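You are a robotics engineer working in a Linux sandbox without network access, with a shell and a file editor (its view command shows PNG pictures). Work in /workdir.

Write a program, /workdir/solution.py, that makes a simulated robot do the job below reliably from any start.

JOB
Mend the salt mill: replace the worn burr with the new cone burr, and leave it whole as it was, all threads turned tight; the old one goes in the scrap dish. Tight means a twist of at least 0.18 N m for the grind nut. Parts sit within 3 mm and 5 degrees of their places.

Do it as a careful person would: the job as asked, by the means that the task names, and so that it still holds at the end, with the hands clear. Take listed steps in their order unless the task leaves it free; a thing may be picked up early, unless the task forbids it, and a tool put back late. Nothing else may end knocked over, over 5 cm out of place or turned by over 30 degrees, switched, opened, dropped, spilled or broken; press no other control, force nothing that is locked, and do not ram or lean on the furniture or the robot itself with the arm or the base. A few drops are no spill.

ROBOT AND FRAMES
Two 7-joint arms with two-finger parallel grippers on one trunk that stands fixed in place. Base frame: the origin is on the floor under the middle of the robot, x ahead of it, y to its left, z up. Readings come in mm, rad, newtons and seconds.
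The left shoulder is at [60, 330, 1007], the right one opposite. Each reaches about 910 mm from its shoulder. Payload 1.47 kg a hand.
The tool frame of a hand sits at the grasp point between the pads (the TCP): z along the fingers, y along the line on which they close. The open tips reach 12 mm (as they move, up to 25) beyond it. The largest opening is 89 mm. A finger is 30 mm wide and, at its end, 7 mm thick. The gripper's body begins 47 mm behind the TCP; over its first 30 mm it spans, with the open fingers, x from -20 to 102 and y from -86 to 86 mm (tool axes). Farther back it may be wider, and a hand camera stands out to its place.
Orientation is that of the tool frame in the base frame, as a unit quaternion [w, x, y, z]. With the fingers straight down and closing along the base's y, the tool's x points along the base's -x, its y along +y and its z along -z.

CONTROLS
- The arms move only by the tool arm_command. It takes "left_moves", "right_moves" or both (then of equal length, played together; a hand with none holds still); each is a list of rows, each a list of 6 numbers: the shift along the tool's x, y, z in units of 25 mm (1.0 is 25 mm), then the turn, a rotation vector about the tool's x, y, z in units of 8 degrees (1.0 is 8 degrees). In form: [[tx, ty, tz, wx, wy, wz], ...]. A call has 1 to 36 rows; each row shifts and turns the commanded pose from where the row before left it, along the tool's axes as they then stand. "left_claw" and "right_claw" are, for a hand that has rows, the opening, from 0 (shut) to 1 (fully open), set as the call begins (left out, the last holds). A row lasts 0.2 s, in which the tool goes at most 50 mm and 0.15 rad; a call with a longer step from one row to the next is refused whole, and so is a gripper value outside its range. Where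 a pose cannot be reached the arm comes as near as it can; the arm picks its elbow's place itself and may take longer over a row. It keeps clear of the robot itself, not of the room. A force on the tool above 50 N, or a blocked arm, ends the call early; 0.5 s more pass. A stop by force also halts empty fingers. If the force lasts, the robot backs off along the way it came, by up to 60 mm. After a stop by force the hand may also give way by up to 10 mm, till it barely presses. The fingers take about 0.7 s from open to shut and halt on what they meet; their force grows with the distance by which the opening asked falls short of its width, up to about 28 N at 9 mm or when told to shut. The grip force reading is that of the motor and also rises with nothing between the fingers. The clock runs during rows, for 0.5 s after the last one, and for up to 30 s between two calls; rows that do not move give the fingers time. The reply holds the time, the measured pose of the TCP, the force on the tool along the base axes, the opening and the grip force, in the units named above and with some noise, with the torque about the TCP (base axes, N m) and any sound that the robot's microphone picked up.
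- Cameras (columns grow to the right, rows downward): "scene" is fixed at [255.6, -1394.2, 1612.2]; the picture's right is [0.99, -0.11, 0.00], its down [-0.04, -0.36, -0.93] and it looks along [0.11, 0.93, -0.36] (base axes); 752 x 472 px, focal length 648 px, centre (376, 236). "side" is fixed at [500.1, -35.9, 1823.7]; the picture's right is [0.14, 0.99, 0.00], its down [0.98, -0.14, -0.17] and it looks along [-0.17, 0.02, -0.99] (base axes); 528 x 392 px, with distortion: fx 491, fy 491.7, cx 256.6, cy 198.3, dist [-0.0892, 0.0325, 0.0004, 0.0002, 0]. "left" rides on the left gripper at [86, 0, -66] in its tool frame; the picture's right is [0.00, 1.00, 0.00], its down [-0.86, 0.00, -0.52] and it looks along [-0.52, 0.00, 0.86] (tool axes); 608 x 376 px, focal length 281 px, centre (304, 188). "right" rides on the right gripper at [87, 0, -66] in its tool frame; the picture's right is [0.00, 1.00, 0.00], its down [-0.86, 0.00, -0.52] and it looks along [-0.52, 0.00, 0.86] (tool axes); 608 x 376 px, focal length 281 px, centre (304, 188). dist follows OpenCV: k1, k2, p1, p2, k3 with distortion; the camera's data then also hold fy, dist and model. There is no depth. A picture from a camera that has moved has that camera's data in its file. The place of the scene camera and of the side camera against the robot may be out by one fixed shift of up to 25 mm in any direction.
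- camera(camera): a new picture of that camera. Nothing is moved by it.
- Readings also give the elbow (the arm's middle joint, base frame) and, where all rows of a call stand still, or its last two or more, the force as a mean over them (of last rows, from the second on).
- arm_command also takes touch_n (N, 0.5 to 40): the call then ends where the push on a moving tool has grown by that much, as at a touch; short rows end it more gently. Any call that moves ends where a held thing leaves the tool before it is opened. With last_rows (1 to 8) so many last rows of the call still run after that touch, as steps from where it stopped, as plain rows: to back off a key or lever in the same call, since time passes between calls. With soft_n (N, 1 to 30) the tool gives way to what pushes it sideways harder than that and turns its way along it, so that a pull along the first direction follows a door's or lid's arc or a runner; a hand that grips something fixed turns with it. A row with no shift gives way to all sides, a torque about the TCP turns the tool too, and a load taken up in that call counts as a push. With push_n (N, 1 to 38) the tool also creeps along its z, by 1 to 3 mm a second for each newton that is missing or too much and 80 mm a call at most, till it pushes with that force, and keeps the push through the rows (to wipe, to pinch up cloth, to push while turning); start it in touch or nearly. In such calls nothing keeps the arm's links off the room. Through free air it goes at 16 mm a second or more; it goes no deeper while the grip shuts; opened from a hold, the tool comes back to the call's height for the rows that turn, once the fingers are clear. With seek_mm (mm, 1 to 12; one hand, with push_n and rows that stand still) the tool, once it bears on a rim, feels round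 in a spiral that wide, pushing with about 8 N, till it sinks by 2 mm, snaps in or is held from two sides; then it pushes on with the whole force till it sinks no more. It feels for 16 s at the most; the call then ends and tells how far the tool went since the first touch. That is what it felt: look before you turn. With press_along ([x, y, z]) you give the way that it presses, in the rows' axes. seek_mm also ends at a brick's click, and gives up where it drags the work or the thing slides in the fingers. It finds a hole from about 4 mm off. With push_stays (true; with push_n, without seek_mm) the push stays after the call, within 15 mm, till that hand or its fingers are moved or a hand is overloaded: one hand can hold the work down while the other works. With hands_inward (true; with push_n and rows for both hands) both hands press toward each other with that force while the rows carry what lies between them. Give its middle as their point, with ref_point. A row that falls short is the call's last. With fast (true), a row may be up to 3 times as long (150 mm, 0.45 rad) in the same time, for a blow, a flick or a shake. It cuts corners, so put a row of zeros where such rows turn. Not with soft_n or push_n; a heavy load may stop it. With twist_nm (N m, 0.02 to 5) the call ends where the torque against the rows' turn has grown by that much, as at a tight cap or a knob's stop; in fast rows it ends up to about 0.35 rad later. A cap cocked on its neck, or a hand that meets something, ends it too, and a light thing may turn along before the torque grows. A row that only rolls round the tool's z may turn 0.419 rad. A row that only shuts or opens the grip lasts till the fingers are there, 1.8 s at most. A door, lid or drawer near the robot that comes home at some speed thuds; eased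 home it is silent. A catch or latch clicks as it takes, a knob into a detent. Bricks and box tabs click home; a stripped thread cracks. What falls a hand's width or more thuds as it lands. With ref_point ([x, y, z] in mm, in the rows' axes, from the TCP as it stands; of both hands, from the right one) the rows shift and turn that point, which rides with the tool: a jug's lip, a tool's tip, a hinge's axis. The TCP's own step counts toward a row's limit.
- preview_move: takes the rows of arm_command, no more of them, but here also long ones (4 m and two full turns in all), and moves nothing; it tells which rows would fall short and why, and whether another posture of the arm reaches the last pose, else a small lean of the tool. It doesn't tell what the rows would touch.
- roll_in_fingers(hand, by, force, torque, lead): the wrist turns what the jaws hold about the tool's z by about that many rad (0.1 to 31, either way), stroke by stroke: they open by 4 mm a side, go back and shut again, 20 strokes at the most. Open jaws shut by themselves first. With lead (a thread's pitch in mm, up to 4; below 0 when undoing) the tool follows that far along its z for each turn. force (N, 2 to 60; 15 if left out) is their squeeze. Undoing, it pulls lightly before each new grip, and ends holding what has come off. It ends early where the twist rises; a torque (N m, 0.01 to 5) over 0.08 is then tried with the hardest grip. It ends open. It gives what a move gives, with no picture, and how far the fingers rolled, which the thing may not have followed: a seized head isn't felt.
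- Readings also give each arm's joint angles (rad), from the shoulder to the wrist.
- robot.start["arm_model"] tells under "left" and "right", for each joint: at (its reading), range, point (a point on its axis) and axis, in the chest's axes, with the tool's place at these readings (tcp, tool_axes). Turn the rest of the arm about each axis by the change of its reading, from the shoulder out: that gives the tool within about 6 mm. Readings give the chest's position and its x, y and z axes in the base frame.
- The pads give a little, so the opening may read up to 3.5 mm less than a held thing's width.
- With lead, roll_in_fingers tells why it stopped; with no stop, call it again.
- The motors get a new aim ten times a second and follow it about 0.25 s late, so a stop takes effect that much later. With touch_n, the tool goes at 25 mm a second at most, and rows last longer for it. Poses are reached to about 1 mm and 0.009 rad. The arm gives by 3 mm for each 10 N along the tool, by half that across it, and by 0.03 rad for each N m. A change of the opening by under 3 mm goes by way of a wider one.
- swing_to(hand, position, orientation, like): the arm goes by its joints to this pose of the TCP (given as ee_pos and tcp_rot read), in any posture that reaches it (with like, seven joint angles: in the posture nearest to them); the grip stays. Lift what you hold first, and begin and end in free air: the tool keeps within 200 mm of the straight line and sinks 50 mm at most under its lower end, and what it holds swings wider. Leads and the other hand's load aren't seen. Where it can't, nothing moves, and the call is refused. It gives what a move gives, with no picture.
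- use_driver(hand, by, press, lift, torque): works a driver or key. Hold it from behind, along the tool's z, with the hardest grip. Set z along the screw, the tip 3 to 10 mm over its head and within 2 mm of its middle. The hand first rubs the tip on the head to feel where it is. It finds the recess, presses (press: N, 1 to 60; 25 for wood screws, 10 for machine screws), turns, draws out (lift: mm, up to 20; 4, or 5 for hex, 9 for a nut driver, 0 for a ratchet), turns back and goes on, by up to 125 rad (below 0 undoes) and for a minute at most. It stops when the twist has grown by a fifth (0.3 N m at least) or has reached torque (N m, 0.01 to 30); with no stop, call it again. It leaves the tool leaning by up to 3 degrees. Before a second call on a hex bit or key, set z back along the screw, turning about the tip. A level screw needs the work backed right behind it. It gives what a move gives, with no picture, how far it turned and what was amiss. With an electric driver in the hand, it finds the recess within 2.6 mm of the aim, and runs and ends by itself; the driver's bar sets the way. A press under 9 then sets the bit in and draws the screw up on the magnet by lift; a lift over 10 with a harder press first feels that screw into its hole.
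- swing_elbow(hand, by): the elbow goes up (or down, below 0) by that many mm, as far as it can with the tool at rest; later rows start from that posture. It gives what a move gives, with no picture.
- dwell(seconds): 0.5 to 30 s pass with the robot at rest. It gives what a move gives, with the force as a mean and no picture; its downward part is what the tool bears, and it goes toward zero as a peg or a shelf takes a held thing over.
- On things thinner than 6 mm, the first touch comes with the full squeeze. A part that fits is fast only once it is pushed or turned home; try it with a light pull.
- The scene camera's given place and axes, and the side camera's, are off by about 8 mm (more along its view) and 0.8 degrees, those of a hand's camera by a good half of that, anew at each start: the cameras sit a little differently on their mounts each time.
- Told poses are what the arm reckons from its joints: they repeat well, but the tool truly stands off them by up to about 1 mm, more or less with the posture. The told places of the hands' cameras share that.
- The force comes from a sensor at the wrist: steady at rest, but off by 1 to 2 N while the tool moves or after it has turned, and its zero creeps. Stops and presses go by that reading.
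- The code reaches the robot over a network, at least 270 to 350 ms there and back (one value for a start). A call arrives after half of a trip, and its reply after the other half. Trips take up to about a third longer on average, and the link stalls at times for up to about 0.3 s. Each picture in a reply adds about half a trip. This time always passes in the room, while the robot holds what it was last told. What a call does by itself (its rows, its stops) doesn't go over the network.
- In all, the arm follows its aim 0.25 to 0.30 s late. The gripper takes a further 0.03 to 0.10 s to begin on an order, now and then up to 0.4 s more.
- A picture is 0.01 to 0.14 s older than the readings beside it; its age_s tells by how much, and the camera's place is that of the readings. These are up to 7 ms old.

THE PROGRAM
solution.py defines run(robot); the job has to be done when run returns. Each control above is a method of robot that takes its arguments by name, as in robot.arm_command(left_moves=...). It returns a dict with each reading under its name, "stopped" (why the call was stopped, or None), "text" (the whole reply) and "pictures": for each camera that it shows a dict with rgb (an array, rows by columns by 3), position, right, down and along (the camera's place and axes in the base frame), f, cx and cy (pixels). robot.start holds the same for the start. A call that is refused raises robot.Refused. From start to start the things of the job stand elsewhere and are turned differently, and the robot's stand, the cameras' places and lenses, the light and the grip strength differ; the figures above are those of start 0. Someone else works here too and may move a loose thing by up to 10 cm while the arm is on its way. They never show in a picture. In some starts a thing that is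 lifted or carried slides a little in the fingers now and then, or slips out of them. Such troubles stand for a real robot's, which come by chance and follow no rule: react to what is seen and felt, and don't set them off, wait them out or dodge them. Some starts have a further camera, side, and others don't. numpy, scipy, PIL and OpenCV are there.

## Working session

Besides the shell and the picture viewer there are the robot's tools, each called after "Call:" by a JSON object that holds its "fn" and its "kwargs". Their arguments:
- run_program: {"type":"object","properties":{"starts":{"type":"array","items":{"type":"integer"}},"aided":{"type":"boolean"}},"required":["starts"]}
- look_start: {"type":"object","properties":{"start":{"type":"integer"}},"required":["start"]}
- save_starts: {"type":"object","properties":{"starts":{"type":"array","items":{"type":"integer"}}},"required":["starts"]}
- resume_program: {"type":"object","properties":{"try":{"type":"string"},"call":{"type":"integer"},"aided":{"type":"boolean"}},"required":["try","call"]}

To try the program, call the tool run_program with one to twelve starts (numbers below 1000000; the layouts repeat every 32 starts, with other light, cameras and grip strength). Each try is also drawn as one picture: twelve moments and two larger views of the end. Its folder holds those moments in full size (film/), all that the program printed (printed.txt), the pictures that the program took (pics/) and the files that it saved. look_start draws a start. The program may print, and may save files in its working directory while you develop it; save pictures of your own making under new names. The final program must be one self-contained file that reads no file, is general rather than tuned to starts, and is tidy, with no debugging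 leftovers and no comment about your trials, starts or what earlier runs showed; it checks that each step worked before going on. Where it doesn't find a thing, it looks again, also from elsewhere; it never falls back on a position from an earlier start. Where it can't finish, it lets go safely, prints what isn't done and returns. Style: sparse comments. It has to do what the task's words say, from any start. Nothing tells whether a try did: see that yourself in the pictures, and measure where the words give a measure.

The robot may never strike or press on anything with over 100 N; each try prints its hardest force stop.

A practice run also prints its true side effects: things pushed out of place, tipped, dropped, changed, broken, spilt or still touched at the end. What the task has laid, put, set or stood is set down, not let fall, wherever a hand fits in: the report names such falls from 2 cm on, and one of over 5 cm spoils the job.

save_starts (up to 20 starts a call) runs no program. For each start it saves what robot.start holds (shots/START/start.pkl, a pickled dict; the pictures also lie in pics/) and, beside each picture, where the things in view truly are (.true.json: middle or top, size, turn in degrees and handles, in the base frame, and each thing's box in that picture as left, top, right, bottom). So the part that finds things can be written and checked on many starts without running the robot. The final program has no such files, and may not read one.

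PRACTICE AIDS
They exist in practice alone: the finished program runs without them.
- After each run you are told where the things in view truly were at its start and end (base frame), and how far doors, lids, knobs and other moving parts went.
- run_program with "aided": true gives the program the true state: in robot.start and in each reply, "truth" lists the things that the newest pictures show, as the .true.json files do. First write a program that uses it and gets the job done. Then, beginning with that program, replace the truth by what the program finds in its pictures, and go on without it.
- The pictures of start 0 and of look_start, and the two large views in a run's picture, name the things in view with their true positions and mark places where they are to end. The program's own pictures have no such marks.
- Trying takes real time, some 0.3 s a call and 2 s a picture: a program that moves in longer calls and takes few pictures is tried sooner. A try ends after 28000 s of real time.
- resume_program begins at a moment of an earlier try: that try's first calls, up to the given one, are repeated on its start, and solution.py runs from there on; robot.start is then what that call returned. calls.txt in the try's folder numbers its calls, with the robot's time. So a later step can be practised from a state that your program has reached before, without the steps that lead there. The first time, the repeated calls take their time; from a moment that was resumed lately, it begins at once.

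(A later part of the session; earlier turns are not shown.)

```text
   screw 0 [ 0.1 -0.7  0. ] [-1.5, -3.8, 2.2] [-0.03, 0.02, 0.02] [655.0, -145.0, 1034.0] 28.4
   screw 6 [ 0.2 -0.6  0.4] [-1.1, -2.2, -0.3] [-0.05, 0.03, 0.02] [655.0, -146.0, 1031.0] 27.3
   screw 12 [ 0.5 -0.5 -0. ] [-0.5, -2.3, -0.2] [-0.02, 0.06, 0.01] [655.0, -145.0, 1028.0] 28.0
[447] twist stop k 13 yaw -197 T [0.02, 0.03, -0.1] [-0.05, 0.0, 0.09] nut [655.0, -146.0, 1028.0] -63.0 stopped in row 8 (right hand):
[466] tight [(0.1, -0.15, -4), (0.17, -0.19, -7), (0.12, -0.21, -8), (0.14, -0.22, -9), (0.18, -0.26, -11), (0.21, -0.28, -14), (0.27, -0.33, -17), (0.3, -0.37, -20), (0.34, -0.4, -23), (0.4, -0.5, -25), (0.36, -0.45, -25), (0.24, -0.33, -27), (0.25, -0.33, -27), (0.19, -0.24, -27)]
  [495.8] heard snap
[496] insert mill cap touch 113.7 push 104.8 end 104.8 seat 105 F [-6.2, 0.0, 15.7] [655.0, -146.0, 1020.0] 0
   relaxed [-3.4, 1.1, 3.1]
[510] [('salt mill', [655.0, -146.0, 962.0], -63.0, 0), ('mill cap', [655.0, -146.0, 1020.0], -60.0, 0)]

start 5: the program ran to its end; ended at 524 s after 287 calls; force stops 0; side effects: none; picture: runs/017_start5/film.png
truly, at the start (base frame, mm): salt mill middle [645.0, -245.0, 962.0], turned -29.0 degrees; cone burr middle [635.0, -148.0, 903.0], turned 179.0 degrees; mill cap middle [645.0, -245.0, 1020.0], turned -29.0 degrees; scrap top [616.0, 30.0, 894.0], turned -91.0 degrees; scrap dish middle [616.0, 30.0, 900.0], turned -91.0 degrees
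truly, at the end (base frame, mm): salt mill middle [645.0, -246.0, 962.0], turned -29.0 degrees; cone burr middle [644.0, -246.0, 1008.0], turned -178.0 degrees; grind nut middle [645.0, -246.0, 1028.0], turned -52.0 degrees; mill cap middle [645.0, -246.0, 1020.0], turned -29.0 degrees; worn burr middle [616.0, 30.0, 907.0], turned -32.0 degrees; scrap top [616.0, 30.0, 894.0], turned -91.0 degrees; kitchen scale tare button middle [804.0, -295.0, 909.0], slid to -0.0 (shut 0.0, open 2.0); kitchen scale middle [890.0, -240.0, 899.0], turned -90.0 degrees; teaspoon middle [770.0, 0.0, 897.0], turned -90.0 degrees; cereal bowl middle [840.0, -430.0, 921.0], turned -90.0 degrees; scrap dish middle [616.0, 30.0, 900.0], turned -91.0 degrees; kettle switch middle [863.0, -38.0, 928.0], turned to 0.0 degrees (shut 0.0, open 14.0); kettle lid middle [961.0, 14.0, 1105.0], turned to -0.0 degrees (shut 0.0, open 82.0); kettle middle [960.0, -14.0, 1004.0], turned -90.0 degrees; cutlery drawer middle [751.0, -473.0, 750.0], slid to 0.0 (shut 0.0, open 420.0); tumbler middle [950.0, -520.0, 936.0], turned -90.0 degrees
truly, parts that move: kitchen scale tare button slides from 0 (shut) to 2 (open) mm: -0 at the start, -0 to -0 on the way, -0 at the end; kettle switch turns from 0 (shut) to 14 (open) degrees: 0 at the start, 0 to 0 on the way, 0 at the end; kettle lid turns from 0 (shut) to 82 (open) degrees: -0 at the start, -0 to -0 on the way, -0 at the end; cutlery drawer slides from 0 (shut) to 420 (open) mm: 0 at the start, 0 to 0 on the way, 0 at the end; cloth drawer slides from 0 (shut) to 420 (open) mm: 0 at the start, 0 to 0 on the way, 0 at the end; store cupboard door turns from 0 (shut) to 100 (open) degrees: 0 at the start, 0 to 0 on the way, 0 at the end
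961.6] w 28.3
[225] scrap [616.0, 30.0, 907.0] tilt 0 dish [616.  30.] pitch 0
  [240.6] SLID cone burr [ 3.9 -0.1 23.7  0. ] -> [ 3.8  0.4 23.9  3. ] tcp [ 634.4 -147.9 1084.2] w 28.8
  [244.6] SLID cone burr [ 3.8  0.4 23.9  3. ] -> [ 3.8  0.3 23.9  0. ] tcp [ 615.  -575.5 1085.2] w 28.8
[250] put cone burr dz 0.0
[272] held 55.7 F [-0.5, -0.4, 0.4] mill [646.0, -246.0, 962.0] tilt 0
  short right [ 645. -246. 1075.] -258.0 0.0 [ 646.2 -253.5 1075.2] [0.545, 0.497, -0.63, 1.15, 0.283, 1.576, 1.34] ["right joints allow a turn about the tool's z of: [1.92, -4.538]"]
  short right [ 645. -246. 1075.] -188.0 0.0 [ 644.3 -238.2 1074.8] [0.456, 0.473, -0.457, 1.14, 0.209, 1.574, 0.182] ["right joints allow a turn about the tool's z of: [3.142, -3.316]"]
  push stop stopped in row 3 (right hand): it sank and bears again, or is held from two sides; the commanded pose is now the measured one
[319] insert cone burr touch 144.8 push 144.7 end 105.8 seat 105 F [-0.6, -0.1, 0.8] [646.0, -246.0, 1008.0] 1
   relaxed [0.1, 0.0, 0.0]
  [337.1] SLID grind nut [-0.2  0.6 18.5  0. ] -> [-0.9  0.7 18.4  2. ] tcp [ 665.6 -506.3 1084.4] w 26.9
  [339.7] SLID grind nut [-0.9  0.7 18.4  2. ] -> [ 0.   0.7 18.6  0. ] tcp [ 647.1 -243.3 1084.6] w 26.9
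  push stop stopped in row 3 (right hand): it sank and bears again, or is held from two sides; the commanded pose is now the measured one
[351] insert grind nut touch 144.0 push 144.0 end 136.9 seat 137 F [-0.5, 1.1, 0.5] [646.0, -246.0, 1034.0] 0
   relaxed [-0.2, 0.7, 0.3]
   screw 0 [-0.1 -3.4  0.8] [-0.8, -4.3, -0.4] [-0.06, -0.04, 0.03] [647.0, -244.0, 1034.0] 27.8
   screw 6 [-0.3 -3.9  0. ] [0.6, -4.1, 0.2] [-0.03, 0.08, 0.02] [647.0, -244.0, 1031.0] 28.2
   screw 12 [-0.3 -3.8 -0.1] [-0.1, -5.0, 0.3] [-0.15, 0.12, 0.02] [647.0, -243.0, 1028.0] 27.9
[461] twist stop k 13 yaw -189 T [0.09, 0.08, -0.04] [0.08, 0.07, 0.17] nut [646.0, -245.0, 1028.0] -24.0 stopped in row 8 (right hand):
[480] tight [(0.1, -0.08, 1), (0.15, -0.1, -3), (0.16, -0.11, -7), (0.21, -0.17, -10), (0.27, -0.26, -13), (0.29, -0.28, -16), (0.38, -0.28, -19), (0.44, -0.37, -21), (0.33, -0.25, -23), (0.32, -0.22, -23), (0.25, -0.19, -23), (0.17, -0.17, -23), (0.14, -0.12, -23), (0.14, -0.12, -23)]
  [509.0] heard snap
[509] insert mill cap touch 115.3 push 103.9 end 103.9 seat 105 F [-6.9, -2.5, 15.4] [646.0, -245.0, 1020.0] 1
   relaxed [0.0, -2.9, 0.4]
[523] [('salt mill', [645.0, -246.0, 962.0], -29.0, 0), ('mill cap', [645.0, -246.0, 1020.0], -29.0, 0)]

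start 6: the program ran to its end; ended at 59 s after 35 calls; force stops 0; side effects: sm cap on the floor; sm body is still touched; picture: runs/017_start6/film.png
truly, at the start (base frame, mm): salt mill middle [491.0, -187.0, 962.0], turned -45.0 degrees; cone burr middle [499.0, 15.0, 903.0], turned 9.0 degrees; mill cap middle [491.0, -187.0, 1020.0], turned -45.0 degrees; scrap top [483.0, 121.0, 894.0], turned -102.0 degrees; scrap dish middle [483.0, 121.0, 900.0], turned -102.0 degrees; teaspoon middle [620.0, 50.0, 897.0], turned -90.0 degrees; kettle lid middle [811.0, 65.0, 1105.0], turned to -0.0 degrees (shut 0.0, open 82.0); kettle switch middle [713.0, 13.0, 928.0], turned to 0.0 degrees (shut 0.0, open 14.0); kitchen scale tare button middle [654.0, -245.0, 909.0], slid to -0.0 (shut 0.0, open 2.0)
truly, at the end (base frame, mm): salt mill middle [492.0, -187.0, 962.0], turned -45.0 degrees; cone burr middle [499.0, 15.0, 903.0], turned 9.0 degrees; grind nut middle [492.0, -187.0, 1028.0], turned -45.0 degrees; mill cap middle [-742.0, -239.0, 25.0], turned -39.0 degrees; worn burr middle [492.0, -187.0, 1008.0], turned -45.0 degrees; scrap top [483.0, 121.0, 894.0], turned -102.0 degrees; kitchen scale tare button middle [654.0, -245.0, 909.0], slid to -0.0 (shut 0.0, open 2.0); cereal bowl middle [690.0, -380.0, 921.0], turned -90.0 degrees; teaspoon middle [620.0, 50.0, 897.0], turned -90.0 degrees; kitchen scale middle [740.0, -190.0, 899.0], turned -90.0 degrees; kettle switch middle [713.0, 13.0, 928.0], turned to 0.0 degrees (shut 0.0, open 14.0); tumbler middle [800.0, -470.0, 936.0], turned -90.0 degrees; scrap dish middle [483.0, 121.0, 900.0], turned -102.0 degrees; kettle middle [810.0, 37.0, 1004.0], turned -90.0 degrees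; kettle base middle [810.0, 68.0, 901.0], turned -90.0 degrees; kettle lid middle [811.0, 65.0, 1105.0], turned to -0.0 degrees (shut 0.0, open 82.0)
truly, parts that move: kettle lid turns from 0 (shut) to 82 (open) degrees: -0 at the start, -0 to -0 on the way, -0 at the end; kettle switch turns from 0 (shut) to 14 (open) degrees: 0 at the start, 0 to 0 on the way, 0 at the end; kitchen scale tare button slides from 0 (shut) to 2 (open) mm: -0 at the start, -0 to -0 on the way, -0 at the end
[33] held 54.8 F [-1.1, -2.0, 0.1] mill [492.0, -187.0, 962.0] tilt 0
  [47.9] heard pop
  [53.5] heard thud, thud, thud, thud
  [53.5] SLID mill cap [ 0.4  0.1 12.9  0. ] -> [-943.8   52.1  925.1  178. ] tcp [ 514.2 -346.4  956.4] w 0.0
  STOP right stopped in row 6 (right hand): the held thing left the tool; the commanded pose is now the measured one
  [54.6] MOVED mill cap [-433.0, -264.0, 37.0] -149.0 -> [-742.0, -239.0, 25.0] -39.0 tilt 0 L [483.1, -185.6, 966.1] R [514.3, -346.3, 956.4]
[58] DROPPED {'name': 'mill cap', 'centre': [-742.0, -239.0, 25.0], 'size': [56.0, 56.0, 50.0], 'yaw': -39.0, 'tilt': 0, 'foot_top_z': [0.0, 50.0]} tcp [ 514.3 -346.3  956.4]
ended by drop

start 7: the program ran to its end; ended at 530 s after 288 calls; force stops 0; side effects: none; picture: runs/017_start7/film.png
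truly, at the start (base frame, mm): salt mill middle [583.0, -148.0, 962.0], turned -131.0 degrees; cone burr middle [590.0, -53.0, 903.0], turned 34.0 degrees; mill cap middle [583.0, -148.0, 1020.0], turned -131.0 degrees; scrap top [596.0, 119.0, 894.0], turned -123.0 degrees; scrap dish middle [596.0, 119.0, 900.0], turned -123.0 degrees
truly, at the end (base frame, mm): salt mill middle [583.0, -146.0, 962.0], turned -132.0 degrees; cone burr middle [583.0, -146.0, 1008.0], turned 35.0 degrees; grind nut middle [583.0, -146.0, 1028.0], turned 180.0 degrees; mill cap middle [583.0, -146.0, 1020.0], turned -131.0 degrees; worn burr middle [599.0, 119.0, 907.0], turned -131.0 degrees; scrap top [596.0, 119.0, 894.0], turned -123.0 degrees; kitchen scale tare button middle [754.0, -245.0, 909.0], slid to -0.0 (shut 0.0, open 2.0); teaspoon middle [720.0, 50.0, 897.0], turned -90.0 degrees; kitchen scale middle [840.0, -190.0, 899.0], turned -90.0 degrees; kettle switch middle [813.0, 12.0, 928.0], turned to 0.0 degrees (shut 0.0, open 14.0); scrap dish middle [596.0, 119.0, 900.0], turned -123.0 degrees; cereal bowl middle [790.0, -380.0, 921.0], turned -90.0 degrees; kettle lid middle [911.0, 64.0, 1105.0], turned to -0.0 degrees (shut 0.0, open 82.0); kettle middle [910.0, 36.0, 1004.0], turned -90.0 degrees; kettle base middle [910.0, 68.0, 901.0], turned -90.0 degrees
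truly, parts that move: kitchen scale tare button slides from 0 (shut) to 2 (open) mm: -0 at the start, -0 to -0 on the way, -0 at the end; kettle switch turns from 0 (shut) to 14 (open) degrees: 0 at the start, 0 to 0 on the way, 0 at the end; kettle lid turns from 0 (shut) to 82 (open) degrees: -0 at the start, -0 to -0 on the way, -0 at the end; cutlery drawer slides from 0 (shut) to 420 (open) mm: 0 at the start, 0 to 0 on the way, 0 at the end; store cupboard door turns from 0 (shut) to 100 (open) degrees: 0 at the start, 0 to 0 on the way, 0 at the end
[34] held 54.5 F [-0.9, 0.2, 1.1] mill [583.0, -148.0, 962.0] tilt 0
  [51.9] heard pop
[61] put mill cap dz 0.3
   pull 12 2.18 -4.36 0.8 [583.0, -147.0, 1035.0] 147.0
   pull 13 0.1 -0.36 4.3 [582.0, -147.0, 1039.0] -53.0
[192] put grind nut dz -0.2
  [223.1] SLID worn burr [ 0.2  0.2 24.1  0. ] -> [ 0.8  0.1 24.4 15. ] tcp [ 597.4  118.5 1085.4] w 28.8
  [224.7] SLID worn burr [ 0.8  0.1 24.4 15. ] -> [ 0.8 -0.2 24.9 10. ] tcp [ 596.2  118.9 1021.4] w 28.8
  [227.0] SLID worn burr [ 0.8 -0.2 24.9 10. ] -> [-0.3 -0.  24.6  6. ] tcp [596.6 119.2 961.5] w 28.8
[234] scrap [599.0, 119.0, 907.0] tilt 0 dish [596. 119.] pitch -6
  [249.6] SLID cone burr [ 4.  -0.9 23.9  1. ] -> [ 3.5 -0.9 24.7  3. ] tcp [ 589.8  -52.1 1084. ] w 29.1
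  [254.4] SLID cone burr [ 3.5 -0.9 24.7  3. ] -> [ 4.  -0.6 24.2  1. ] tcp [ 585.6 -476.2 1084.5] w 29.1
[260] put cone burr dz 0.8
[282] held 54.5 F [-1.5, -1.2, 0.9] mill [583.0, -147.0, 962.0] tilt 0
[321] insert cone burr touch 105.2 push 105.2 end 105.2 seat 105 F [-0.8, -0.2, 4.5] [583.0, -146.0, 1008.0] 0
   relaxed [0.3, -0.5, 0.5]
  [333.2] MOVED grind nut [615.0, -397.0, 897.0] -133.0 -> [560.0, -426.0, 897.0] -152.0 tilt 0 L [575.1, -145.5, 965.7] R [614.2, -397.1, 939.8]
  [333.2] MOVED grind nut [560.0, -426.0, 897.0] -152.0 -> [529.0, -441.0, 897.0] -152.0 tilt 0 L [575.1, -145.5, 965.7] R [614.2, -397.1, 939.8]
[362] insert grind nut touch 137.1 push 137.0 end 137.0 seat 137 F [-1.6, -0.5, 4.7] [583.0, -146.0, 1034.0] 0
   relaxed [-0.4, -0.1, 0.2]
   screw 0 [ 0.2 -0.5  0. ] [1.7, -1.0, 0.0] [-0.03, -0.07, 0.03] [583.0, -146.0, 1034.0] 27.6
   screw 6 [ 0.4 -0.3 -0.6] [0.3, -2.8, 0.3] [0.02, 0.0, 0.03] [583.0, -145.0, 1031.0] 27.6
   screw 12 [ 0.  -0.6  0.6] [1.4, -0.8, -0.2] [-0.03, 0.11, 0.01] [583.0, -146.0, 1028.0] 28.2
[466] twist stop k 13 yaw -212 T [0.0, -0.01, -0.18] [0.07, -0.14, 0.14] nut [583.0, -146.0, 1028.0] -167.0 stopped in row 9 (right hand):
[487] tight [(0.24, -0.21, -39), (0.32, -0.28, -42), (0.3, -0.24, -43), (0.25, -0.26, -43), (0.22, -0.22, -43), (0.17, -0.16, -43), (0.13, -0.07, -43), (0.24, -0.22, -43), (0.32, -0.28, -44), (0.38, -0.35, -47), (0.35, -0.37, -48), (0.33, -0.32, -48), (0.26, -0.24, -49), (0.22, -0.18, -49)]
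  [515.3] heard snap
[515] insert mill cap touch 107.6 push 104.8 end 104.8 seat 105 F [-4.5, -2.7, 17.6] [583.0, -146.0, 1020.0] 0
   relaxed [1.1, -0.9, -0.3]
[529] [('salt mill', [583.0, -146.0, 962.0], -132.0, 0), ('mill cap', [583.0, -146.0, 1020.0], -131.0, 0)]

start 8: the program ran to its end; ended at 510 s after 287 calls; force stops 0; side effects: none; picture: runs/017_start8/film.png
truly, at the start (base frame, mm): salt mill middle [555.0, -135.0, 962.0], turned -43.0 degrees; cone burr middle [639.0, -191.0, 903.0], turned 140.0 degrees; mill cap middle [555.0, -135.0, 1020.0], turned -43.0 degrees; scrap top [591.0, 43.0, 894.0], turned 110.0 degrees
truly, at the end (base frame, mm): salt mill middle [555.0, -135.0, 962.0], turned -43.0 degrees; cone burr middle [555.0, -135.0, 1008.0], turned 142.0 degrees; grind nut middle [555.0, -135.0, 1028.0], turned -71.0 degrees; mill cap middle [555.0, -135.0, 1020.0], turned -42.0 degrees; worn burr middle [591.0, 44.0, 907.0], turned -45.0 degrees; scrap top [591.0, 43.0, 894.0], turned 110.0 degrees; scrap dish middle [591.0, 43.0, 900.0], turned 110.0 degrees; teaspoon middle [720.0, 0.0, 897.0], turned -90.0 degrees; kitchen scale tare button middle [754.0, -295.0, 909.0], slid to -0.0 (shut 0.0, open 2.0); kettle switch middle [813.0, -37.0, 928.0], turned to 0.0 degrees (shut 0.0, open 14.0); kitchen scale middle [840.0, -240.0, 899.0], turned -90.0 degrees; kettle lid middle [911.0, 15.0, 1105.0], turned to -0.0 degrees (shut 0.0, open 82.0); kettle middle [910.0, -13.0, 1004.0], turned -90.0 degrees; cereal bowl middle [790.0, -430.0, 921.0], turned -90.0 degrees; kettle base middle [910.0, 18.0, 901.0], turned -90.0 degrees
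truly, parts that move: kitchen scale tare button slides from 0 (shut) to 2 (open) mm: -0 at the start, -0 to -0 on the way, -0 at the end; kettle switch turns from 0 (shut) to 14 (open) degrees: 0 at the start, 0 to 0 on the way, 0 at the end; kettle lid turns from 0 (shut) to 82 (open) degrees: -0 at the start, -0 to -0 on the way, -0 at the end; cutlery drawer slides from 0 (shut) to 420 (open) mm: 0 at the start, 0 to 0 on the way, 0 at the end; store cupboard door turns from 0 (shut) to 100 (open) degrees: 0 at the start, 0 to 0 on the way, 0 at the end
[33] held 54.4 F [0.4, -1.0, 2.4] mill [555.0, -135.0, 962.0] tilt 0
  [49.3] heard pop
[58] put mill cap dz -0.1
   pull 12 -1.39 -7.9 1.6 [555.0, -135.0, 1035.0] -121.0
   pull 13 1.11 -2.17 3.4 [555.0, -135.0, 1037.0] 39.0
[187] put grind nut dz 0.6
  [218.8] SLID worn burr [ 0.4  0.2 24.3  0. ] -> [-0.4  0.1 24.4  5. ] tcp [ 591.8   41.7 1085.3] w 28.8
  [220.4] SLID worn burr [-0.4  0.1 24.4  5. ] -> [-0.  -0.  24.5  0. ] tcp [ 591.    42.9 1020.5] w 28.8
[229] scrap [591.0, 44.0, 907.0] tilt 0 dish [591.  43.] pitch 0
  [244.4] SLID cone burr [ 4.2  0.2 23.3  0. ] -> [ 4.4  0.3 23.1  4. ] tcp [ 638.9 -190.1 1084.4] w 28.4
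  [247.4] SLID cone burr [ 4.4  0.3 23.1  4. ] -> [ 4.6  0.  23.2  0. ] tcp [ 594.4 -464.9 1085.6] w 28.4
[252] put cone burr dz -0.4
[273] held 54.4 F [0.7, -0.4, -0.4] mill [555.0, -135.0, 962.0] tilt 0
[310] insert cone burr touch 130.4 push 117.1 end 105.4 seat 105 F [-1.8, -1.0, 5.7] [555.0, -135.0, 1008.0] 1
   relaxed [-0.2, -0.2, -0.1]
[341] insert grind nut touch 136.6 push 136.6 end 136.6 seat 137 F [-1.5, -0.6, 4.4] [555.0, -135.0, 1034.0] 0
   relaxed [0.1, -0.2, 0.0]
   screw 0 [0.1 0.4 0.3] [-1.6, 1.4, -1.2] [0.09, 0.11, -0.01] [555.0, -135.0, 1034.0] 27.8
   screw 6 [-0.4  0.5  1.4] [0.1, -1.5, 3.6] [0.1, 0.11, 0.03] [555.0, -135.0, 1031.0] 28.1
   screw 12 [-0.1  0.4  0.2] [-0.3, -0.3, 1.4] [0.05, 0.08, 0.03] [555.0, -135.0, 1028.0] 27.8
[448] twist stop k 13 yaw -199 T [-0.24, -0.09, -0.1] [0.2, -0.06, 0.15] nut [555.0, -135.0, 1028.0] -62.0 stopped in row 9 (right hand):
[468] tight [(0.07, -0.11, -20), (0.17, -0.2, -20), (0.27, -0.28, -20), (0.36, -0.35, -23), (0.4, -0.42, -26), (0.34, -0.39, -27), (0.26, -0.34, -27), (0.26, -0.3, -27), (0.22, -0.24, -28), (0.16, -0.24, -28), (0.11, -0.17, -28), (0.24, -0.26, -28), (0.33, -0.33, -28), (0.35, -0.41, -29)]
  [495.8] heard snap
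[496] insert mill cap touch 106.3 push 104.7 end 104.7 seat 105 F [-4.8, 0.4, 17.5] [555.0, -135.0, 1020.0] 0
   relaxed [-0.1, 2.1, 0.3]
[509] [('salt mill', [555.0, -135.0, 962.0], -43.0, 0), ('mill cap', [555.0, -135.0, 1020.0], -42.0, 0)]

start 9: the program ran to its end; ended at 524 s after 293 calls; force stops 0; side effects: none; picture: runs/017_start9/film.png
truly, at the start (base frame, mm): salt mill middle [472.0, -67.0, 962.0], turned -108.0 degrees; cone burr middle [552.0, -99.0, 903.0], turned -114.0 degrees; mill cap middle [472.0, -67.0, 1020.0], turned -108.0 degrees; scrap top [475.0, 100.0, 894.0], turned -95.0 degrees; scrap dish middle [475.0, 100.0, 900.0], turned -95.0 degrees
truly, at the end (base frame, mm): salt mill middle [470.0, -65.0, 962.0], turned -109.0 degrees; cone burr middle [470.0, -66.0, 1008.0], turned -133.0 degrees; grind nut middle [470.0, -65.0, 1028.0], turned -138.0 degrees; mill cap middle [470.0, -65.0, 1020.0], turned -109.0 degrees; worn burr middle [475.0, 100.0, 907.0], turned -110.0 degrees; scrap top [475.0, 100.0, 894.0], turned -95.0 degrees; scrap dish middle [475.0, 100.0, 900.0], turned -95.0 degrees; teaspoon middle [670.0, 50.0, 897.0], turned -90.0 degrees; kettle switch middle [763.0, 13.0, 928.0], turned to 0.0 degrees (shut 0.0, open 14.0); kitchen scale tare button middle [704.0, -245.0, 909.0], slid to -0.0 (shut 0.0, open 2.0); kitchen scale middle [790.0, -190.0, 899.0], turned -90.0 degrees; kettle lid middle [861.0, 65.0, 1105.0], turned to -0.0 degrees (shut 0.0, open 82.0); kettle middle [860.0, 37.0, 1004.0], turned -90.0 degrees; cereal bowl middle [740.0, -380.0, 921.0], turned -90.0 degrees
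truly, parts that move: kettle switch turns from 0 (shut) to 14 (open) degrees: 0 at the start, 0 to 0 on the way, 0 at the end; kitchen scale tare button slides from 0 (shut) to 2 (open) mm: -0 at the start, -0 to -0 on the way, -0 at the end; kettle lid turns from 0 (shut) to 82 (open) degrees: -0 at the start, -0 to -0 on the way, -0 at the end; cutlery drawer slides from 0 (shut) to 420 (open) mm: 0 at the start, 0 to 0 on the way, 0 at the end; store cupboard door turns from 0 (shut) to 100 (open) degrees: 0 at the start, 0 to 0 on the way, 0 at the end
[32] held 54.7 F [0.8, -1.3, 0.3] mill [471.0, -66.0, 962.0] tilt 0
  [47.6] heard pop
[56] put mill cap dz 0.3
   pull 12 0.79 -5.74 1.6 [471.0, -66.0, 1035.0] 170.0
   pull 13 1.21 0.24 3.5 [470.0, -66.0, 1038.0] -30.0
[188] put grind nut dz 0.7
[227] scrap [475.0, 100.0, 907.0] tilt 0 dish [475. 100.] pitch 0
  [243.2] SLID cone burr [ 3.6 -0.  23.6  0. ] -> [-2.2  0.1 23.2  1. ] tcp [ 551.1  -98.9 1084.5] w 28.1
[251] put cone burr dz -1.4
[276] held 54.4 F [-1.0, -0.2, 3.0] mill [471.0, -65.0, 962.0] tilt 0
[320] insert cone burr touch 141.6 push 128.0 end 106.0 seat 105 F [-1.2, -1.1, 5.0] [471.0, -65.0, 1010.0] 1
   relaxed [0.4, 0.0, -0.5]
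  [332.0] MOVED grind nut [565.0, -295.0, 897.0] -111.0 -> [598.0, -352.0, 897.0] -109.0 tilt 0 L [462.6, -64.9, 966.5] R [565.2, -294.7, 940.0]
[359] insert grind nut touch 137.7 push 137.7 end 137.7 seat 137 F [-1.0, -1.0, 4.9] [471.0, -65.0, 1034.0] 0
   relaxed [-0.3, -0.2, 0.6]
   screw 0 [ 0.1 -0.4  0. ] [2.0, -2.2, 0.7] [0.01, 0.05, 0.01] [471.0, -65.0, 1034.0] 28.1
   screw 6 [ 0.3 -0.8  0.3] [1.7, -2.3, 2.4] [-0.13, -0.05, 0.02] [471.0, -65.0, 1031.0] 28.0
   screw 12 [ 0.4 -1.3 -0.3] [2.5, -2.1, 0.3] [-0.01, -0.19, 0.03] [471.0, -65.0, 1028.0] 28.1
[462] twist stop k 13 yaw -195 T [0.02, -0.04, -0.14] [0.03, -0.22, 0.12] nut [471.0, -65.0, 1028.0] -119.0 stopped in row 8 (right hand):
[483] tight [(0.09, -0.1, -11), (0.15, -0.17, -13), (0.2, -0.21, -16), (0.25, -0.26, -19), (0.34, -0.35, -22), (0.35, -0.37, -25), (0.43, -0.4, -27), (0.34, -0.37, -28), (0.27, -0.26, -28), (0.25, -0.27, -29), (0.2, -0.2, -29), (0.14, -0.17, -29), (0.14, -0.12, -29), (0.28, -0.27, -29)]
  [510.1] heard snap
[510] insert mill cap touch 106.2 push 104.8 end 104.8 seat 105 F [-5.7, -3.9, 17.4] [471.0, -65.0, 1020.0] 0
   relaxed [0.3, 0.2, -1.9]
[524] [('salt mill', [470.0, -65.0, 962.0], -109.0, 0), ('mill cap', [470.0, -65.0, 1020.0], -109.0, 0)]

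start 10: the program ran to its end; ended at 541 s after 296 calls; force stops 0; side effects: none; picture: runs/017_start10/film.png
truly, at the start (base frame, mm): salt mill middle [567.0, -67.0, 962.0], turned -86.0 degrees; cone burr middle [448.0, 44.0, 903.0], turned 112.0 degrees; mill cap middle [567.0, -67.0, 1020.0], turned -86.0 degrees; scrap top [553.0, 110.0, 894.0], turned -126.0 degrees; scrap dish middle [553.0, 110.0, 900.0], turned -126.0 degrees; teaspoon middle [670.0, 50.0, 897.0], turned -90.0 degrees
truly, at the end (base frame, mm): salt mill middle [566.0, -67.0, 962.0], turned -86.0 degrees; cone burr middle [566.0, -66.0, 1008.0], turned 117.0 degrees; grind nut middle [566.0, -67.0, 1028.0], turned -112.0 degrees; mill cap middle [566.0, -67.0, 1020.0], turned -86.0 degrees; worn burr middle [553.0, 110.0, 907.0], turned -81.0 degrees; scrap top [553.0, 110.0, 894.0], turned -126.0 degrees; teaspoon middle [670.0, 50.0, 897.0], turned -90.0 degrees; scrap dish middle [553.0, 110.0, 900.0], turned -126.0 degrees; kettle switch middle [763.0, 12.0, 928.0], turned to 0.0 degrees (shut 0.0, open 14.0); kitchen scale tare button middle [704.0, -245.0, 909.0], slid to -0.0 (shut 0.0, open 2.0); kitchen scale middle [790.0, -190.0, 899.0], turned -90.0 degrees; kettle lid middle [861.0, 64.0, 1105.0], turned to -0.0 degrees (shut 0.0, open 82.0); kettle middle [860.0, 36.0, 1004.0], turned -90.0 degrees; kettle base middle [860.0, 68.0, 901.0], turned -90.0 degrees; cereal bowl middle [740.0, -380.0, 921.0], turned -90.0 degrees
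truly, parts that move: kettle switch turns from 0 (shut) to 14 (open) degrees: 0 at the start, 0 to 0 on the way, 0 at the end; kitchen scale tare button slides from 0 (shut) to 2 (open) mm: -0 at the start, -0 to -0 on the way, -0 at the end; kettle lid turns from 0 (shut) to 82 (open) degrees: -0 at the start, -0 to -0 on the way, -0 at the end; store cupboard door turns from 0 (shut) to 100 (open) degrees: 0 at the start, 0 to 0 on the way, 0 at the end
[37] held 54.2 F [0.6, 0.3, 0.0] mill [567.0, -67.0, 962.0] tilt 0
  [54.7] heard pop
[63] put mill cap dz 0.2
   pull 12 0.14 -5.54 1.0 [567.0, -68.0, 1035.0] -165.0
   pull 13 0.01 -0.84 3.9 [566.0, -68.0, 1038.0] -5.0
[194] put grind nut dz 0.9
  [226.3] SLID worn burr [ 0.4  0.3 24.5  0. ] -> [ 0.1  0.7 24.1  7. ] tcp [ 553.6  109.7 1085. ] w 28.3
  [227.8] SLID worn burr [ 0.1  0.7 24.1  7. ] -> [ 0.2  0.6 24.9  1. ] tcp [ 552.6  110.2 1020.9] w 28.3
[237] scrap [553.0, 110.0, 907.0] tilt 0 dish [553. 110.] pitch 0
[262] put cone burr dz 0.1
[288] held 54.2 F [0.7, -0.4, 0.0] mill [567.0, -67.0, 962.0] tilt 0
  [304.8] MOVED cone burr [616.0, -397.0, 903.0] 105.0 -> [563.0, -414.0, 903.0] 105.0 tilt 0 L [558.7, -66.0, 966.5] R [616.4, -397.2, 951.9]
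  [304.8] MOVED cone burr [563.0, -414.0, 903.0] 105.0 -> [539.0, -422.0, 903.0] 106.0 tilt 0 L [558.7, -66.0, 966.5] R [616.4, -397.2, 951.9]
[338] insert cone burr touch 143.2 push 138.1 end 129.6 seat 105 F [-3.1, -3.6, 5.7] [568.0, -66.0, 1033.0] 0
   relaxed [-1.1, -2.6, -0.3]
[367] insert grind nut touch 142.5 push 136.8 end 136.8 seat 137 F [-1.4, -3.0, 3.6] [567.0, -66.0, 1034.0] 0
   relaxed [0.3, -1.3, 0.0]
   screw 0 [ 0.  -1.8  0.3] [0.1, -4.1, 1.9] [-0.11, 0.01, 0.02] [567.0, -65.0, 1034.0] 27.8
   screw 6 [ 0.3 -1.6  0.6] [-0.3, -4.1, 1.5] [-0.04, 0.03, 0.0] [567.0, -66.0, 1031.0] 28.2
   screw 12 [ 1.  -1.9  0.4] [-0.9, -3.9, 1.7] [-0.16, -0.09, 0.0] [568.0, -66.0, 1028.0] 27.8
[478] twist stop k 13 yaw -198 T [0.03, 0.07, -0.12] [0.13, 0.09, 0.18] nut [567.0, -66.0, 1028.0] -93.0 stopped in row 8 (right hand):
[499] tight [(0.14, -0.14, -8), (0.13, -0.09, -8), (0.17, -0.14, -9), (0.18, -0.12, -12), (0.28, -0.23, -15), (0.31, -0.26, -18), (0.36, -0.36, -21), (0.34, -0.28, -24), (0.33, -0.32, -25), (0.32, -0.3, -25), (0.22, -0.16, -25), (0.2, -0.2, -25), (0.1, -0.13, -25), (0.11, -0.03, -25)]
  [526.6] heard snap
[527] insert mill cap touch 114.9 push 104.5 end 104.5 seat 105 F [-6.0, -4.3, 15.6] [567.0, -66.0, 1020.0] 0
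   relaxed [-1.7, -2.1, 0.9]
[540] [('salt mill', [566.0, -67.0, 962.0], -86.0, 0), ('mill cap', [566.0, -67.0, 1020.0], -86.0, 0)]

start 11: the program ran to its end; ended at 508 s after 285 calls; force stops 0; side effects: none; picture: runs/017_start11/film.png
truly, at the start (base frame, mm): salt mill middle [582.0, -149.0, 962.0], turned -70.0 degrees; cone burr middle [692.0, -158.0, 903.0], turned -179.0 degrees; mill cap middle [582.0, -149.0, 1020.0], turned -70.0 degrees; scrap top [608.0, -30.0, 894.0], turned -65.0 degrees; scrap dish middle [608.0, -30.0, 900.0], turned -65.0 degrees
truly, at the end (base frame, mm): salt mill middle [581.0, -149.0, 962.0], turned -69.0 degrees; cone burr middle [581.0, -149.0, 1008.0], turned -176.0 degrees; grind nut middle [581.0, -149.0, 1028.0], turned -100.0 degrees; mill cap middle [581.0, -149.0, 1020.0], turned -70.0 degrees; worn burr middle [607.0, -30.0, 907.0], turned -48.0 degrees; scrap top [608.0, -30.0, 894.0], turned -65.0 degrees; scrap dish middle [608.0, -30.0, 900.0], turned -65.0 degrees; teaspoon middle [770.0, 0.0, 897.0], turned -90.0 degrees; kitchen scale tare button middle [804.0, -295.0, 909.0], slid to -0.0 (shut 0.0, open 2.0); kettle switch middle [863.0, -38.0, 928.0], turned to 0.0 degrees (shut 0.0, open 14.0); kitchen scale middle [890.0, -240.0, 899.0], turned -90.0 degrees; kettle lid middle [961.0, 14.0, 1105.0], turned to -0.0 degrees (shut 0.0, open 82.0); cereal bowl middle [840.0, -430.0, 921.0], turned -90.0 degrees; kettle middle [960.0, -14.0, 1004.0], turned -90.0 degrees
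truly, parts that move: kitchen scale tare button slides from 0 (shut) to 2 (open) mm: -0 at the start, -0 to -0 on the way, -0 at the end; kettle switch turns from 0 (shut) to 14 (open) degrees: 0 at the start, 0 to 0 on the way, 0 at the end; kettle lid turns from 0 (shut) to 82 (open) degrees: -0 at the start, -0 to -0 on the way, -0 at the end; cutlery drawer slides from 0 (shut) to 420 (open) mm: 0 at the start, 0 to 0 on the way, 0 at the end; cloth drawer slides from 0 (shut) to 420 (open) mm: 0 at the start, 0 to 0 on the way, 0 at the end; store cupboard door turns from 0 (shut) to 100 (open) degrees: 0 at the start, 0 to 0 on the way, 0 at the end
[31] held 55.2 F [0.0, -2.1, 0.3] mill [582.0, -149.0, 962.0] tilt 0
  [50.0] heard pop
[59] put mill cap dz 0.5
   pull 12 1.34 -4.92 1.5 [582.0, -149.0, 1035.0] -151.0
   pull 13 1.24 0.38 4.6 [582.0, -148.0, 1039.0] 8.0
[193] put grind nut dz 0.5
[231] scrap [607.0, -30.0, 907.0] tilt 0 dish [608. -30.] pitch 0
  [246.0] SLID cone burr [-0.  -0.3 23.7  0. ] -> [ 0.1  0.2 23.4  6. ] tcp [ 692.4 -158.5 1084.3] w 28.8
  [249.1] SLID cone burr [ 0.1  0.2 23.4  6. ] -> [-0.4 -0.1 23.5  0. ] tcp [ 664.3 -469.  1083.5] w 28.8
[254] put cone burr dz -0.5
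[275] held 55.2 F [-0.7, -2.2, 0.1] mill [582.0, -149.0, 962.0] tilt 0
[315] insert cone burr touch 142.1 push 127.6 end 104.4 seat 105 F [0.4, -0.6, 4.8] [582.0, -149.0, 1008.0] 1
   relaxed [0.2, 0.0, 0.0]
[343] insert grind nut touch 142.6 push 136.8 end 136.8 seat 137 F [-1.5, -1.7, 4.6] [582.0, -149.0, 1034.0] 0
   relaxed [0.7, -1.5, 0.3]
   screw 0 [ 0.  -0.1 -0.4] [1.9, -2.0, 0.2] [-0.1, -0.01, 0.02] [581.0, -148.0, 1034.0] 27.6
   screw 6 [ 0.1 -0.2  0. ] [0.1, -0.2, 0.4] [0.01, 0.02, 0.0] [581.0, -149.0, 1031.0] 27.9
   screw 12 [0.3 0.  0.1] [-0.9, -1.7, 0.5] [0.0, 0.03, -0.01] [582.0, -149.0, 1028.0] 28.2
[445] twist stop k 13 yaw -202 T [0.14, -0.09, -0.09] [0.13, 0.03, 0.34] nut [582.0, -148.0, 1028.0] -70.0 stopped in row 9 (right hand):
[466] tight [(0.11, -0.08, -5), (0.14, -0.18, -9), (0.16, -0.17, -13), (0.24, -0.23, -16), (0.23, -0.22, -19), (0.21, -0.23, -19), (0.1, -0.15, -20), (0.08, -0.1, -20), (0.25, -0.24, -20), (0.29, -0.3, -22), (0.33, -0.31, -25), (0.36, -0.4, -28), (0.39, -0.4, -30), (0.34, -0.36, -30)]
  [493.2] heard snap
[493] insert mill cap touch 106.2 push 104.5 end 104.5 seat 105 F [-6.0, -1.9, 17.0] [582.0, -149.0, 1020.0] 0
   relaxed [-0.7, 0.0, 1.7]
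[507] [('salt mill', [581.0, -149.0, 962.0], -69.0, 0), ('mill cap', [581.0, -149.0, 1020.0], -70.0, 0)]

start 12: the program ran to its end; ended at 490 s after 281 calls; force stops 0; side effects: none; picture: runs/017_start12/film.png
truly, at the start (base frame, mm): salt mill middle [542.0, -132.0, 962.0], turned -28.0 degrees; cone burr middle [536.0, -210.0, 903.0], turned 27.0 degrees; mill cap middle [542.0, -132.0, 1020.0], turned -28.0 degrees; scrap top [594.0, -7.0, 894.0], turned -119.0 degrees; scrap dish middle [594.0, -7.0, 900.0], turned -119.0 degrees
truly, at the end (base frame, mm): salt mill middle [541.0, -131.0, 962.0], turned -28.0 degrees; cone burr middle [541.0, -131.0, 1008.0], turned 29.0 degrees; grind nut middle [541.0, -131.0, 1028.0], turned -53.0 degrees; mill cap middle [541.0, -131.0, 1020.0], turned -28.0 degrees; worn burr middle [594.0, -7.0, 907.0], turned -23.0 degrees; scrap top [594.0, -7.0, 894.0], turned -119.0 degrees; scrap dish middle [594.0, -7.0, 900.0], turned -119.0 degrees; teaspoon middle [720.0, -50.0, 897.0], turned -90.0 degrees; kettle switch middle [813.0, -88.0, 928.0], turned to 0.0 degrees (shut 0.0, open 14.0); kitchen scale tare button middle [754.0, -345.0, 909.0], slid to -0.0 (shut 0.0, open 2.0); kettle lid middle [911.0, -36.0, 1105.0], turned to -0.0 degrees (shut 0.0, open 82.0); kitchen scale middle [840.0, -290.0, 899.0], turned -90.0 degrees; kettle middle [910.0, -64.0, 1004.0], turned -90.0 degrees; kettle base middle [910.0, -32.0, 901.0], turned -90.0 degrees
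truly, parts that move: kitchen scale tare button slides from 0 (shut) to 2 (open) mm: -0 at the start, -0 to -0 on the way, -0 at the end; kettle switch turns from 0 (shut) to 14 (open) degrees: 0 at the start, 0 to 0 on the way, 0 at the end; kettle lid turns from 0 (shut) to 82 (open) degrees: -0 at the start, -0 to -0 on the way, -0 at the end; store cupboard door turns from 0 (shut) to 100 (open) degrees: 0 at the start, 0 to 0 on the way, 0 at the end
[32] held 55.5 F [-0.4, -1.0, -0.4] mill [542.0, -132.0, 962.0] tilt 0
  [46.2] heard pop
[54] put mill cap dz -0.1
   pull 12 0.3 -5.04 2.2 [541.0, -132.0, 1036.0] -105.0
   pull 13 0.03 -0.37 4.0 [542.0, -132.0, 1038.0] 55.0
[182] put grind nut dz 0.4
[219] scrap [594.0, -7.0, 907.0] tilt 0 dish [594.  -7.] pitch 0
[241] put cone burr dz 0.0
[263] held 55.5 F [0.3, -1.0, 0.0] mill [542.0, -131.0, 962.0] tilt 0
[299] insert cone burr touch 105.3 push 105.2 end 105.2 seat 105 F [-1.2, -0.5, 4.5] [541.0, -131.0, 1008.0] 1
   relaxed [0.1, 0.2, 0.4]
[328] insert grind nut touch 142.0 push 136.9 end 136.9 seat 137 F [0.9, -1.3, 4.8] [541.0, -131.0, 1034.0] 0
   relaxed [1.0, -1.3, 0.8]
   screw 0 [-0.4  0.1  0.6] [2.7, -1.1, 1.3] [-0.09, 0.06, 0.02] [541.0, -130.0, 1034.0] 27.8
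   screw 6 [ 0.4 -0.3 -0.1] [0.7, 1.1, 0.0] [-0.14, 0.07, 0.01] [541.0, -131.0, 1031.0] 27.9
   screw 12 [-0.4 -0.5  0.3] [3.0, -0.5, 2.6] [-0.15, 0.13, 0.0] [541.0, -131.0, 1028.0] 28.3
[428] twist stop k 13 yaw -201 T [0.19, -0.19, -0.19] [0.13, -0.02, 0.28] nut [541.0, -131.0, 1028.0] -35.0 stopped in row 9 (right hand):
[448] tight [(0.19, -0.22, -10), (0.09, -0.11, -10), (0.12, -0.15, -10), (0.23, -0.24, -11), (0.25, -0.27, -14), (0.3, -0.29, -17), (0.33, -0.34, -20), (0.42, -0.42, -23), (0.38, -0.36, -25), (0.33, -0.35, -25), (0.25, -0.28, -25), (0.21, -0.19, -25), (0.17, -0.17, -25), (0.07, -0.09, -25)]
  [475.8] heard snap
[476] insert mill cap touch 105.6 push 104.2 end 104.2 seat 105 F [-6.3, -2.9, 17.2] [542.0, -131.0, 1020.0] 0
   relaxed [-0.5, -0.3, -0.2]
[489] [('salt mill', [541.0, -131.0, 962.0], -28.0, 0), ('mill cap', [541.0, -131.0, 1020.0], -28.0, 0)]

start 13: the program ran to its end; ended at 526 s after 287 calls; force stops 0; side effects: none; picture: runs/017_start13/film.png
truly, at the start (base frame, mm): salt mill middle [599.0, -155.0, 962.0], turned -107.0 degrees; cone burr middle [564.0, -52.0, 903.0], turned 138.0 degrees; mill cap middle [599.0, -155.0, 1020.0], turned -107.0 degrees; scrap top [631.0, 46.0, 894.0], turned -82.0 degrees
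truly, at the end (base frame, mm): salt mill middle [598.0, -156.0, 962.0], turned -109.0 degrees; cone burr middle [598.0, -156.0, 1008.0], turned 139.0 degrees; grind nut middle [598.0, -156.0, 1028.0], turned -136.0 degrees; mill cap middle [598.0, -156.0, 1020.0], turned -107.0 degrees; worn burr middle [632.0, 45.0, 907.0], turned -112.0 degrees; scrap top [631.0, 46.0, 894.0], turned -82.0 degrees; kitchen scale tare button middle [754.0, -195.0, 909.0], slid to -0.0 (shut 0.0, open 2.0); scrap dish middle [631.0, 46.0, 900.0], turned -82.0 degrees; kitchen scale middle [840.0, -140.0, 899.0], turned -90.0 degrees; cereal bowl middle [790.0, -330.0, 921.0], turned -90.0 degrees; teaspoon middle [720.0, 100.0, 897.0], turned -90.0 degrees; kettle switch middle [813.0, 63.0, 928.0], turned to 0.0 degrees (shut 0.0, open 14.0); kettle lid middle [911.0, 115.0, 1105.0], turned to -0.0 degrees (shut 0.0, open 82.0); kettle middle [910.0, 87.0, 1004.0], turned -90.0 degrees; tumbler middle [900.0, -420.0, 936.0], turned -90.0 degrees
truly, parts that move: kitchen scale tare button slides from 0 (shut) to 2 (open) mm: -0 at the start, -0 to -0 on the way, -0 at the end; kettle switch turns from 0 (shut) to 14 (open) degrees: 0 at the start, 0 to 0 on the way, 0 at the end; kettle lid turns from 0 (shut) to 82 (open) degrees: -0 at the start, -0 to -0 on the way, -0 at the end; cutlery drawer slides from 0 (shut) to 420 (open) mm: 0 at the start, 0 to 0 on the way, 0 at the end; store cupboard door turns from 0 (shut) to 100 (open) degrees: 0 at the start, 0 to 0 on the way, 0 at the end
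[34] held 54.7 F [1.5, 1.3, -0.2] mill [599.0, -155.0, 962.0] tilt 0
  [50.1] heard pop
[59] put mill cap dz 0.4
   pull 12 2.39 -4.51 1.1 [598.0, -156.0, 1035.0] 174.0
   pull 13 -0.01 -0.54 3.9 [598.0, -157.0, 1038.0] -26.0
[191] put grind nut dz -0.2
  [219.9] SLID worn burr [ 0.1  0.4 24.2  0. ] -> [ 0.3  0.3 24.  12. ] tcp [ 630.6   46.6 1084.5] w 28.3
  [221.5] SLID worn burr [ 0.3  0.3 24.  12. ] -> [ 0.5 -0.6 24.4  6. ] tcp [ 630.3   45.1 1020.2] w 28.3
  [223.6] SLID worn burr [ 0.5 -0.6 24.4  6. ] -> [ 0.2 -0.2 24.1  1. ] tcp [631.3  46.5 963.1] w 28.3
  [223.6] SLID worn burr [ 0.2 -0.2 24.1  1. ] -> [ 0.4  0.8 26.1  1. ] tcp [631.3  46.5 963.1] w 28.3
  [227.6] SLID worn burr [ 0.4  0.8 26.1  1. ] -> [ 0.9 -0.2 24.2  1. ] tcp [631.1  46.2 931.2] w 28.3
[230] scrap [632.0, 45.0, 907.0] tilt 0 dish [631.  46.] pitch 0
[256] put cone burr dz 0.5
[277] held 54.7 F [0.1, -0.8, -0.5] mill [598.0, -156.0, 962.0] tilt 0
  [294.5] MOVED cone burr [565.0, -486.0, 903.0] 143.0 -> [543.0, -542.0, 903.0] 143.0 tilt 0 L [590.1, -154.3, 966.3] R [564.6, -486.2, 952.3]
  [294.5] MOVED cone burr [543.0, -542.0, 903.0] 143.0 -> [536.0, -559.0, 904.0] 143.0 tilt 5 L [590.1, -154.3, 966.3] R [564.6, -486.2, 952.3]
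[325] insert cone burr touch 104.8 push 104.8 end 104.8 seat 105 F [-1.5, -0.5, 4.0] [599.0, -156.0, 1008.0] 0
   relaxed [0.0, 0.0, 0.5]
[357] insert grind nut touch 136.6 push 136.6 end 136.6 seat 137 F [-0.4, -0.4, 4.2] [599.0, -156.0, 1034.0] 0
   relaxed [1.3, -1.4, 0.0]
   screw 0 [ 0.2 -0.2 -0.1] [0.4, -0.3, 0.0] [-0.01, -0.04, -0.02] [598.0, -156.0, 1034.0] 28.4
   screw 6 [ 0.   0.1 -0.3] [0.5, -0.2, -0.2] [0.01, 0.01, -0.01] [598.0, -156.0, 1031.0] 27.7
   screw 12 [0.1 0.2 0.2] [0.7, -0.2, 0.0] [0.02, 0.09, -0.01] [598.0, -156.0, 1028.0] 27.6
[464] twist stop k 13 yaw -201 T [-0.04, -0.05, -0.13] [0.17, -0.01, 0.27] nut [598.0, -156.0, 1028.0] -127.0 stopped in row 9 (right hand):
[484] tight [(0.17, -0.19, -19), (0.13, -0.18, -19), (0.11, -0.12, -19), (0.28, -0.31, -19), (0.29, -0.33, -21), (0.42, -0.4, -24), (0.4, -0.41, -27), (0.34, -0.36, -27), (0.29, -0.29, -27), (0.23, -0.26, -27), (0.16, -0.21, -27), (0.11, -0.15, -27), (0.21, -0.21, -27), (0.31, -0.3, -28)]
  [511.0] heard snap
[511] insert mill cap touch 105.8 push 104.3 end 104.3 seat 105 F [-3.3, -2.0, 16.9] [598.0, -156.0, 1020.0] 0
   relaxed [-0.7, -0.7, 2.8]
[525] [('salt mill', [598.0, -156.0, 962.0], -109.0, 0), ('mill cap', [598.0, -156.0, 1020.0], -107.0, 0)]
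```

```bash
cd /workdir; ls runs/017_start6/film runs/017_start6/pics | tr '\n' ' ' | cut -c1-900; sed -n 24,36p runs/017_start6/calls.txt; grep -h "SLID\|MOVED" runs/017_start{2,5}/printed.txt | head -8 | cut -c1-170; grep -h "insert cone" runs/017_start2/printed.txt
```

```text
runs/017_start6/film: 00_0s.png 01_6s.png 02_11s.png 03_19s.png 04_25s.png 05_31s.png 06_36s.png 07_41s.png 08_48s.png 09_54s.png 10_55s.png 11_59s.png  runs/017_start6/pics: 000_left.json 000_left.png 000_right.json 000_right.png 000_scene.json 000_scene.png 000_side.json 000_side.png 001_right.json 001_right.png 005_right.json 005_right.png 007_right.json 007_right.png 010_right.json 010_right.png 014_right.json 014_right.png 019_right.json 019_right.png 020_left.json 020_left.png 026_right.json 026_right.png 029_right.json 029_right.png 034_right.json 034_right.png 042_right.json 042_right.png 043_scene.json 043_scene.png 
24 41.4 s arm_command
25 42.9 s arm_command
26 44.9 s arm_command
27 45.2 s camera
28 47.9 s arm_command
29 49.2 s arm_command
30 51.3 s arm_command
31 53.5 s arm_command
32 54.6 s arm_command
33 55.0 s camera
34 55.5 s camera
35 58.5 s dwell
  [39.7] MOVED mill cap [578.0, -198.0, 1020.0] -102.0 -> [579.0, -194.0, 1020.0] -103.0 tilt 1 L [571.2, -192.7, 966.7] R [578.7, -205.4, 1075.2]
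  [226.0] SLID worn burr [-0.1  0.6 24.6  0. ] -> [ 0.3 -0.  24.8  7. ] tcp [ 589.3   56.3 1085.6] w 28.9
  [227.7] SLID worn burr [ 0.3 -0.  24.8  7. ] -> [ 0.7  0.1 24.3  0. ] tcp [ 589.4   55.2 1020.3] w 28.9
  [251.7] SLID cone burr [-0.1 -0.1 23.7  0. ] -> [ 0.1 -0.1 24.2  2. ] tcp [ 632.   -56.5 1084.2] w 28.9
  [255.8] SLID cone burr [ 0.1 -0.1 24.2  2. ] -> [ 0.2  0.6 24.   0. ] tcp [ 586.  -527.5 1083. ] w 28.9
  [381.2] MOVED grind nut [577.0, -197.0, 1033.0] 93.0 -> [580.0, -194.0, 1033.0] -68.0 tilt 1 L [571.7, -193.3, 966.2] R [579.8, -197.7, 1051.6]
  [385.1] MOVED cone burr [580.0, -195.0, 1008.0] 156.0 -> [577.0, -198.0, 1008.0] 156.0 tilt 0 L [569.8, -195.4, 966.1] R [579.4, -194.0, 1051.5]
  [385.1] MOVED grind nut [580.0, -194.0, 1033.0] -68.0 -> [577.0, -197.0, 1033.0] -68.0 tilt 0 L [569.8, -195.4, 966.1] R [579.4, -194.0, 1051.5]
[329] insert cone burr touch 143.9 push 143.9 end 105.6 seat 105 F [-0.5, 0.2, 0.7] [578.0, -198.0, 1009.0] 0
```

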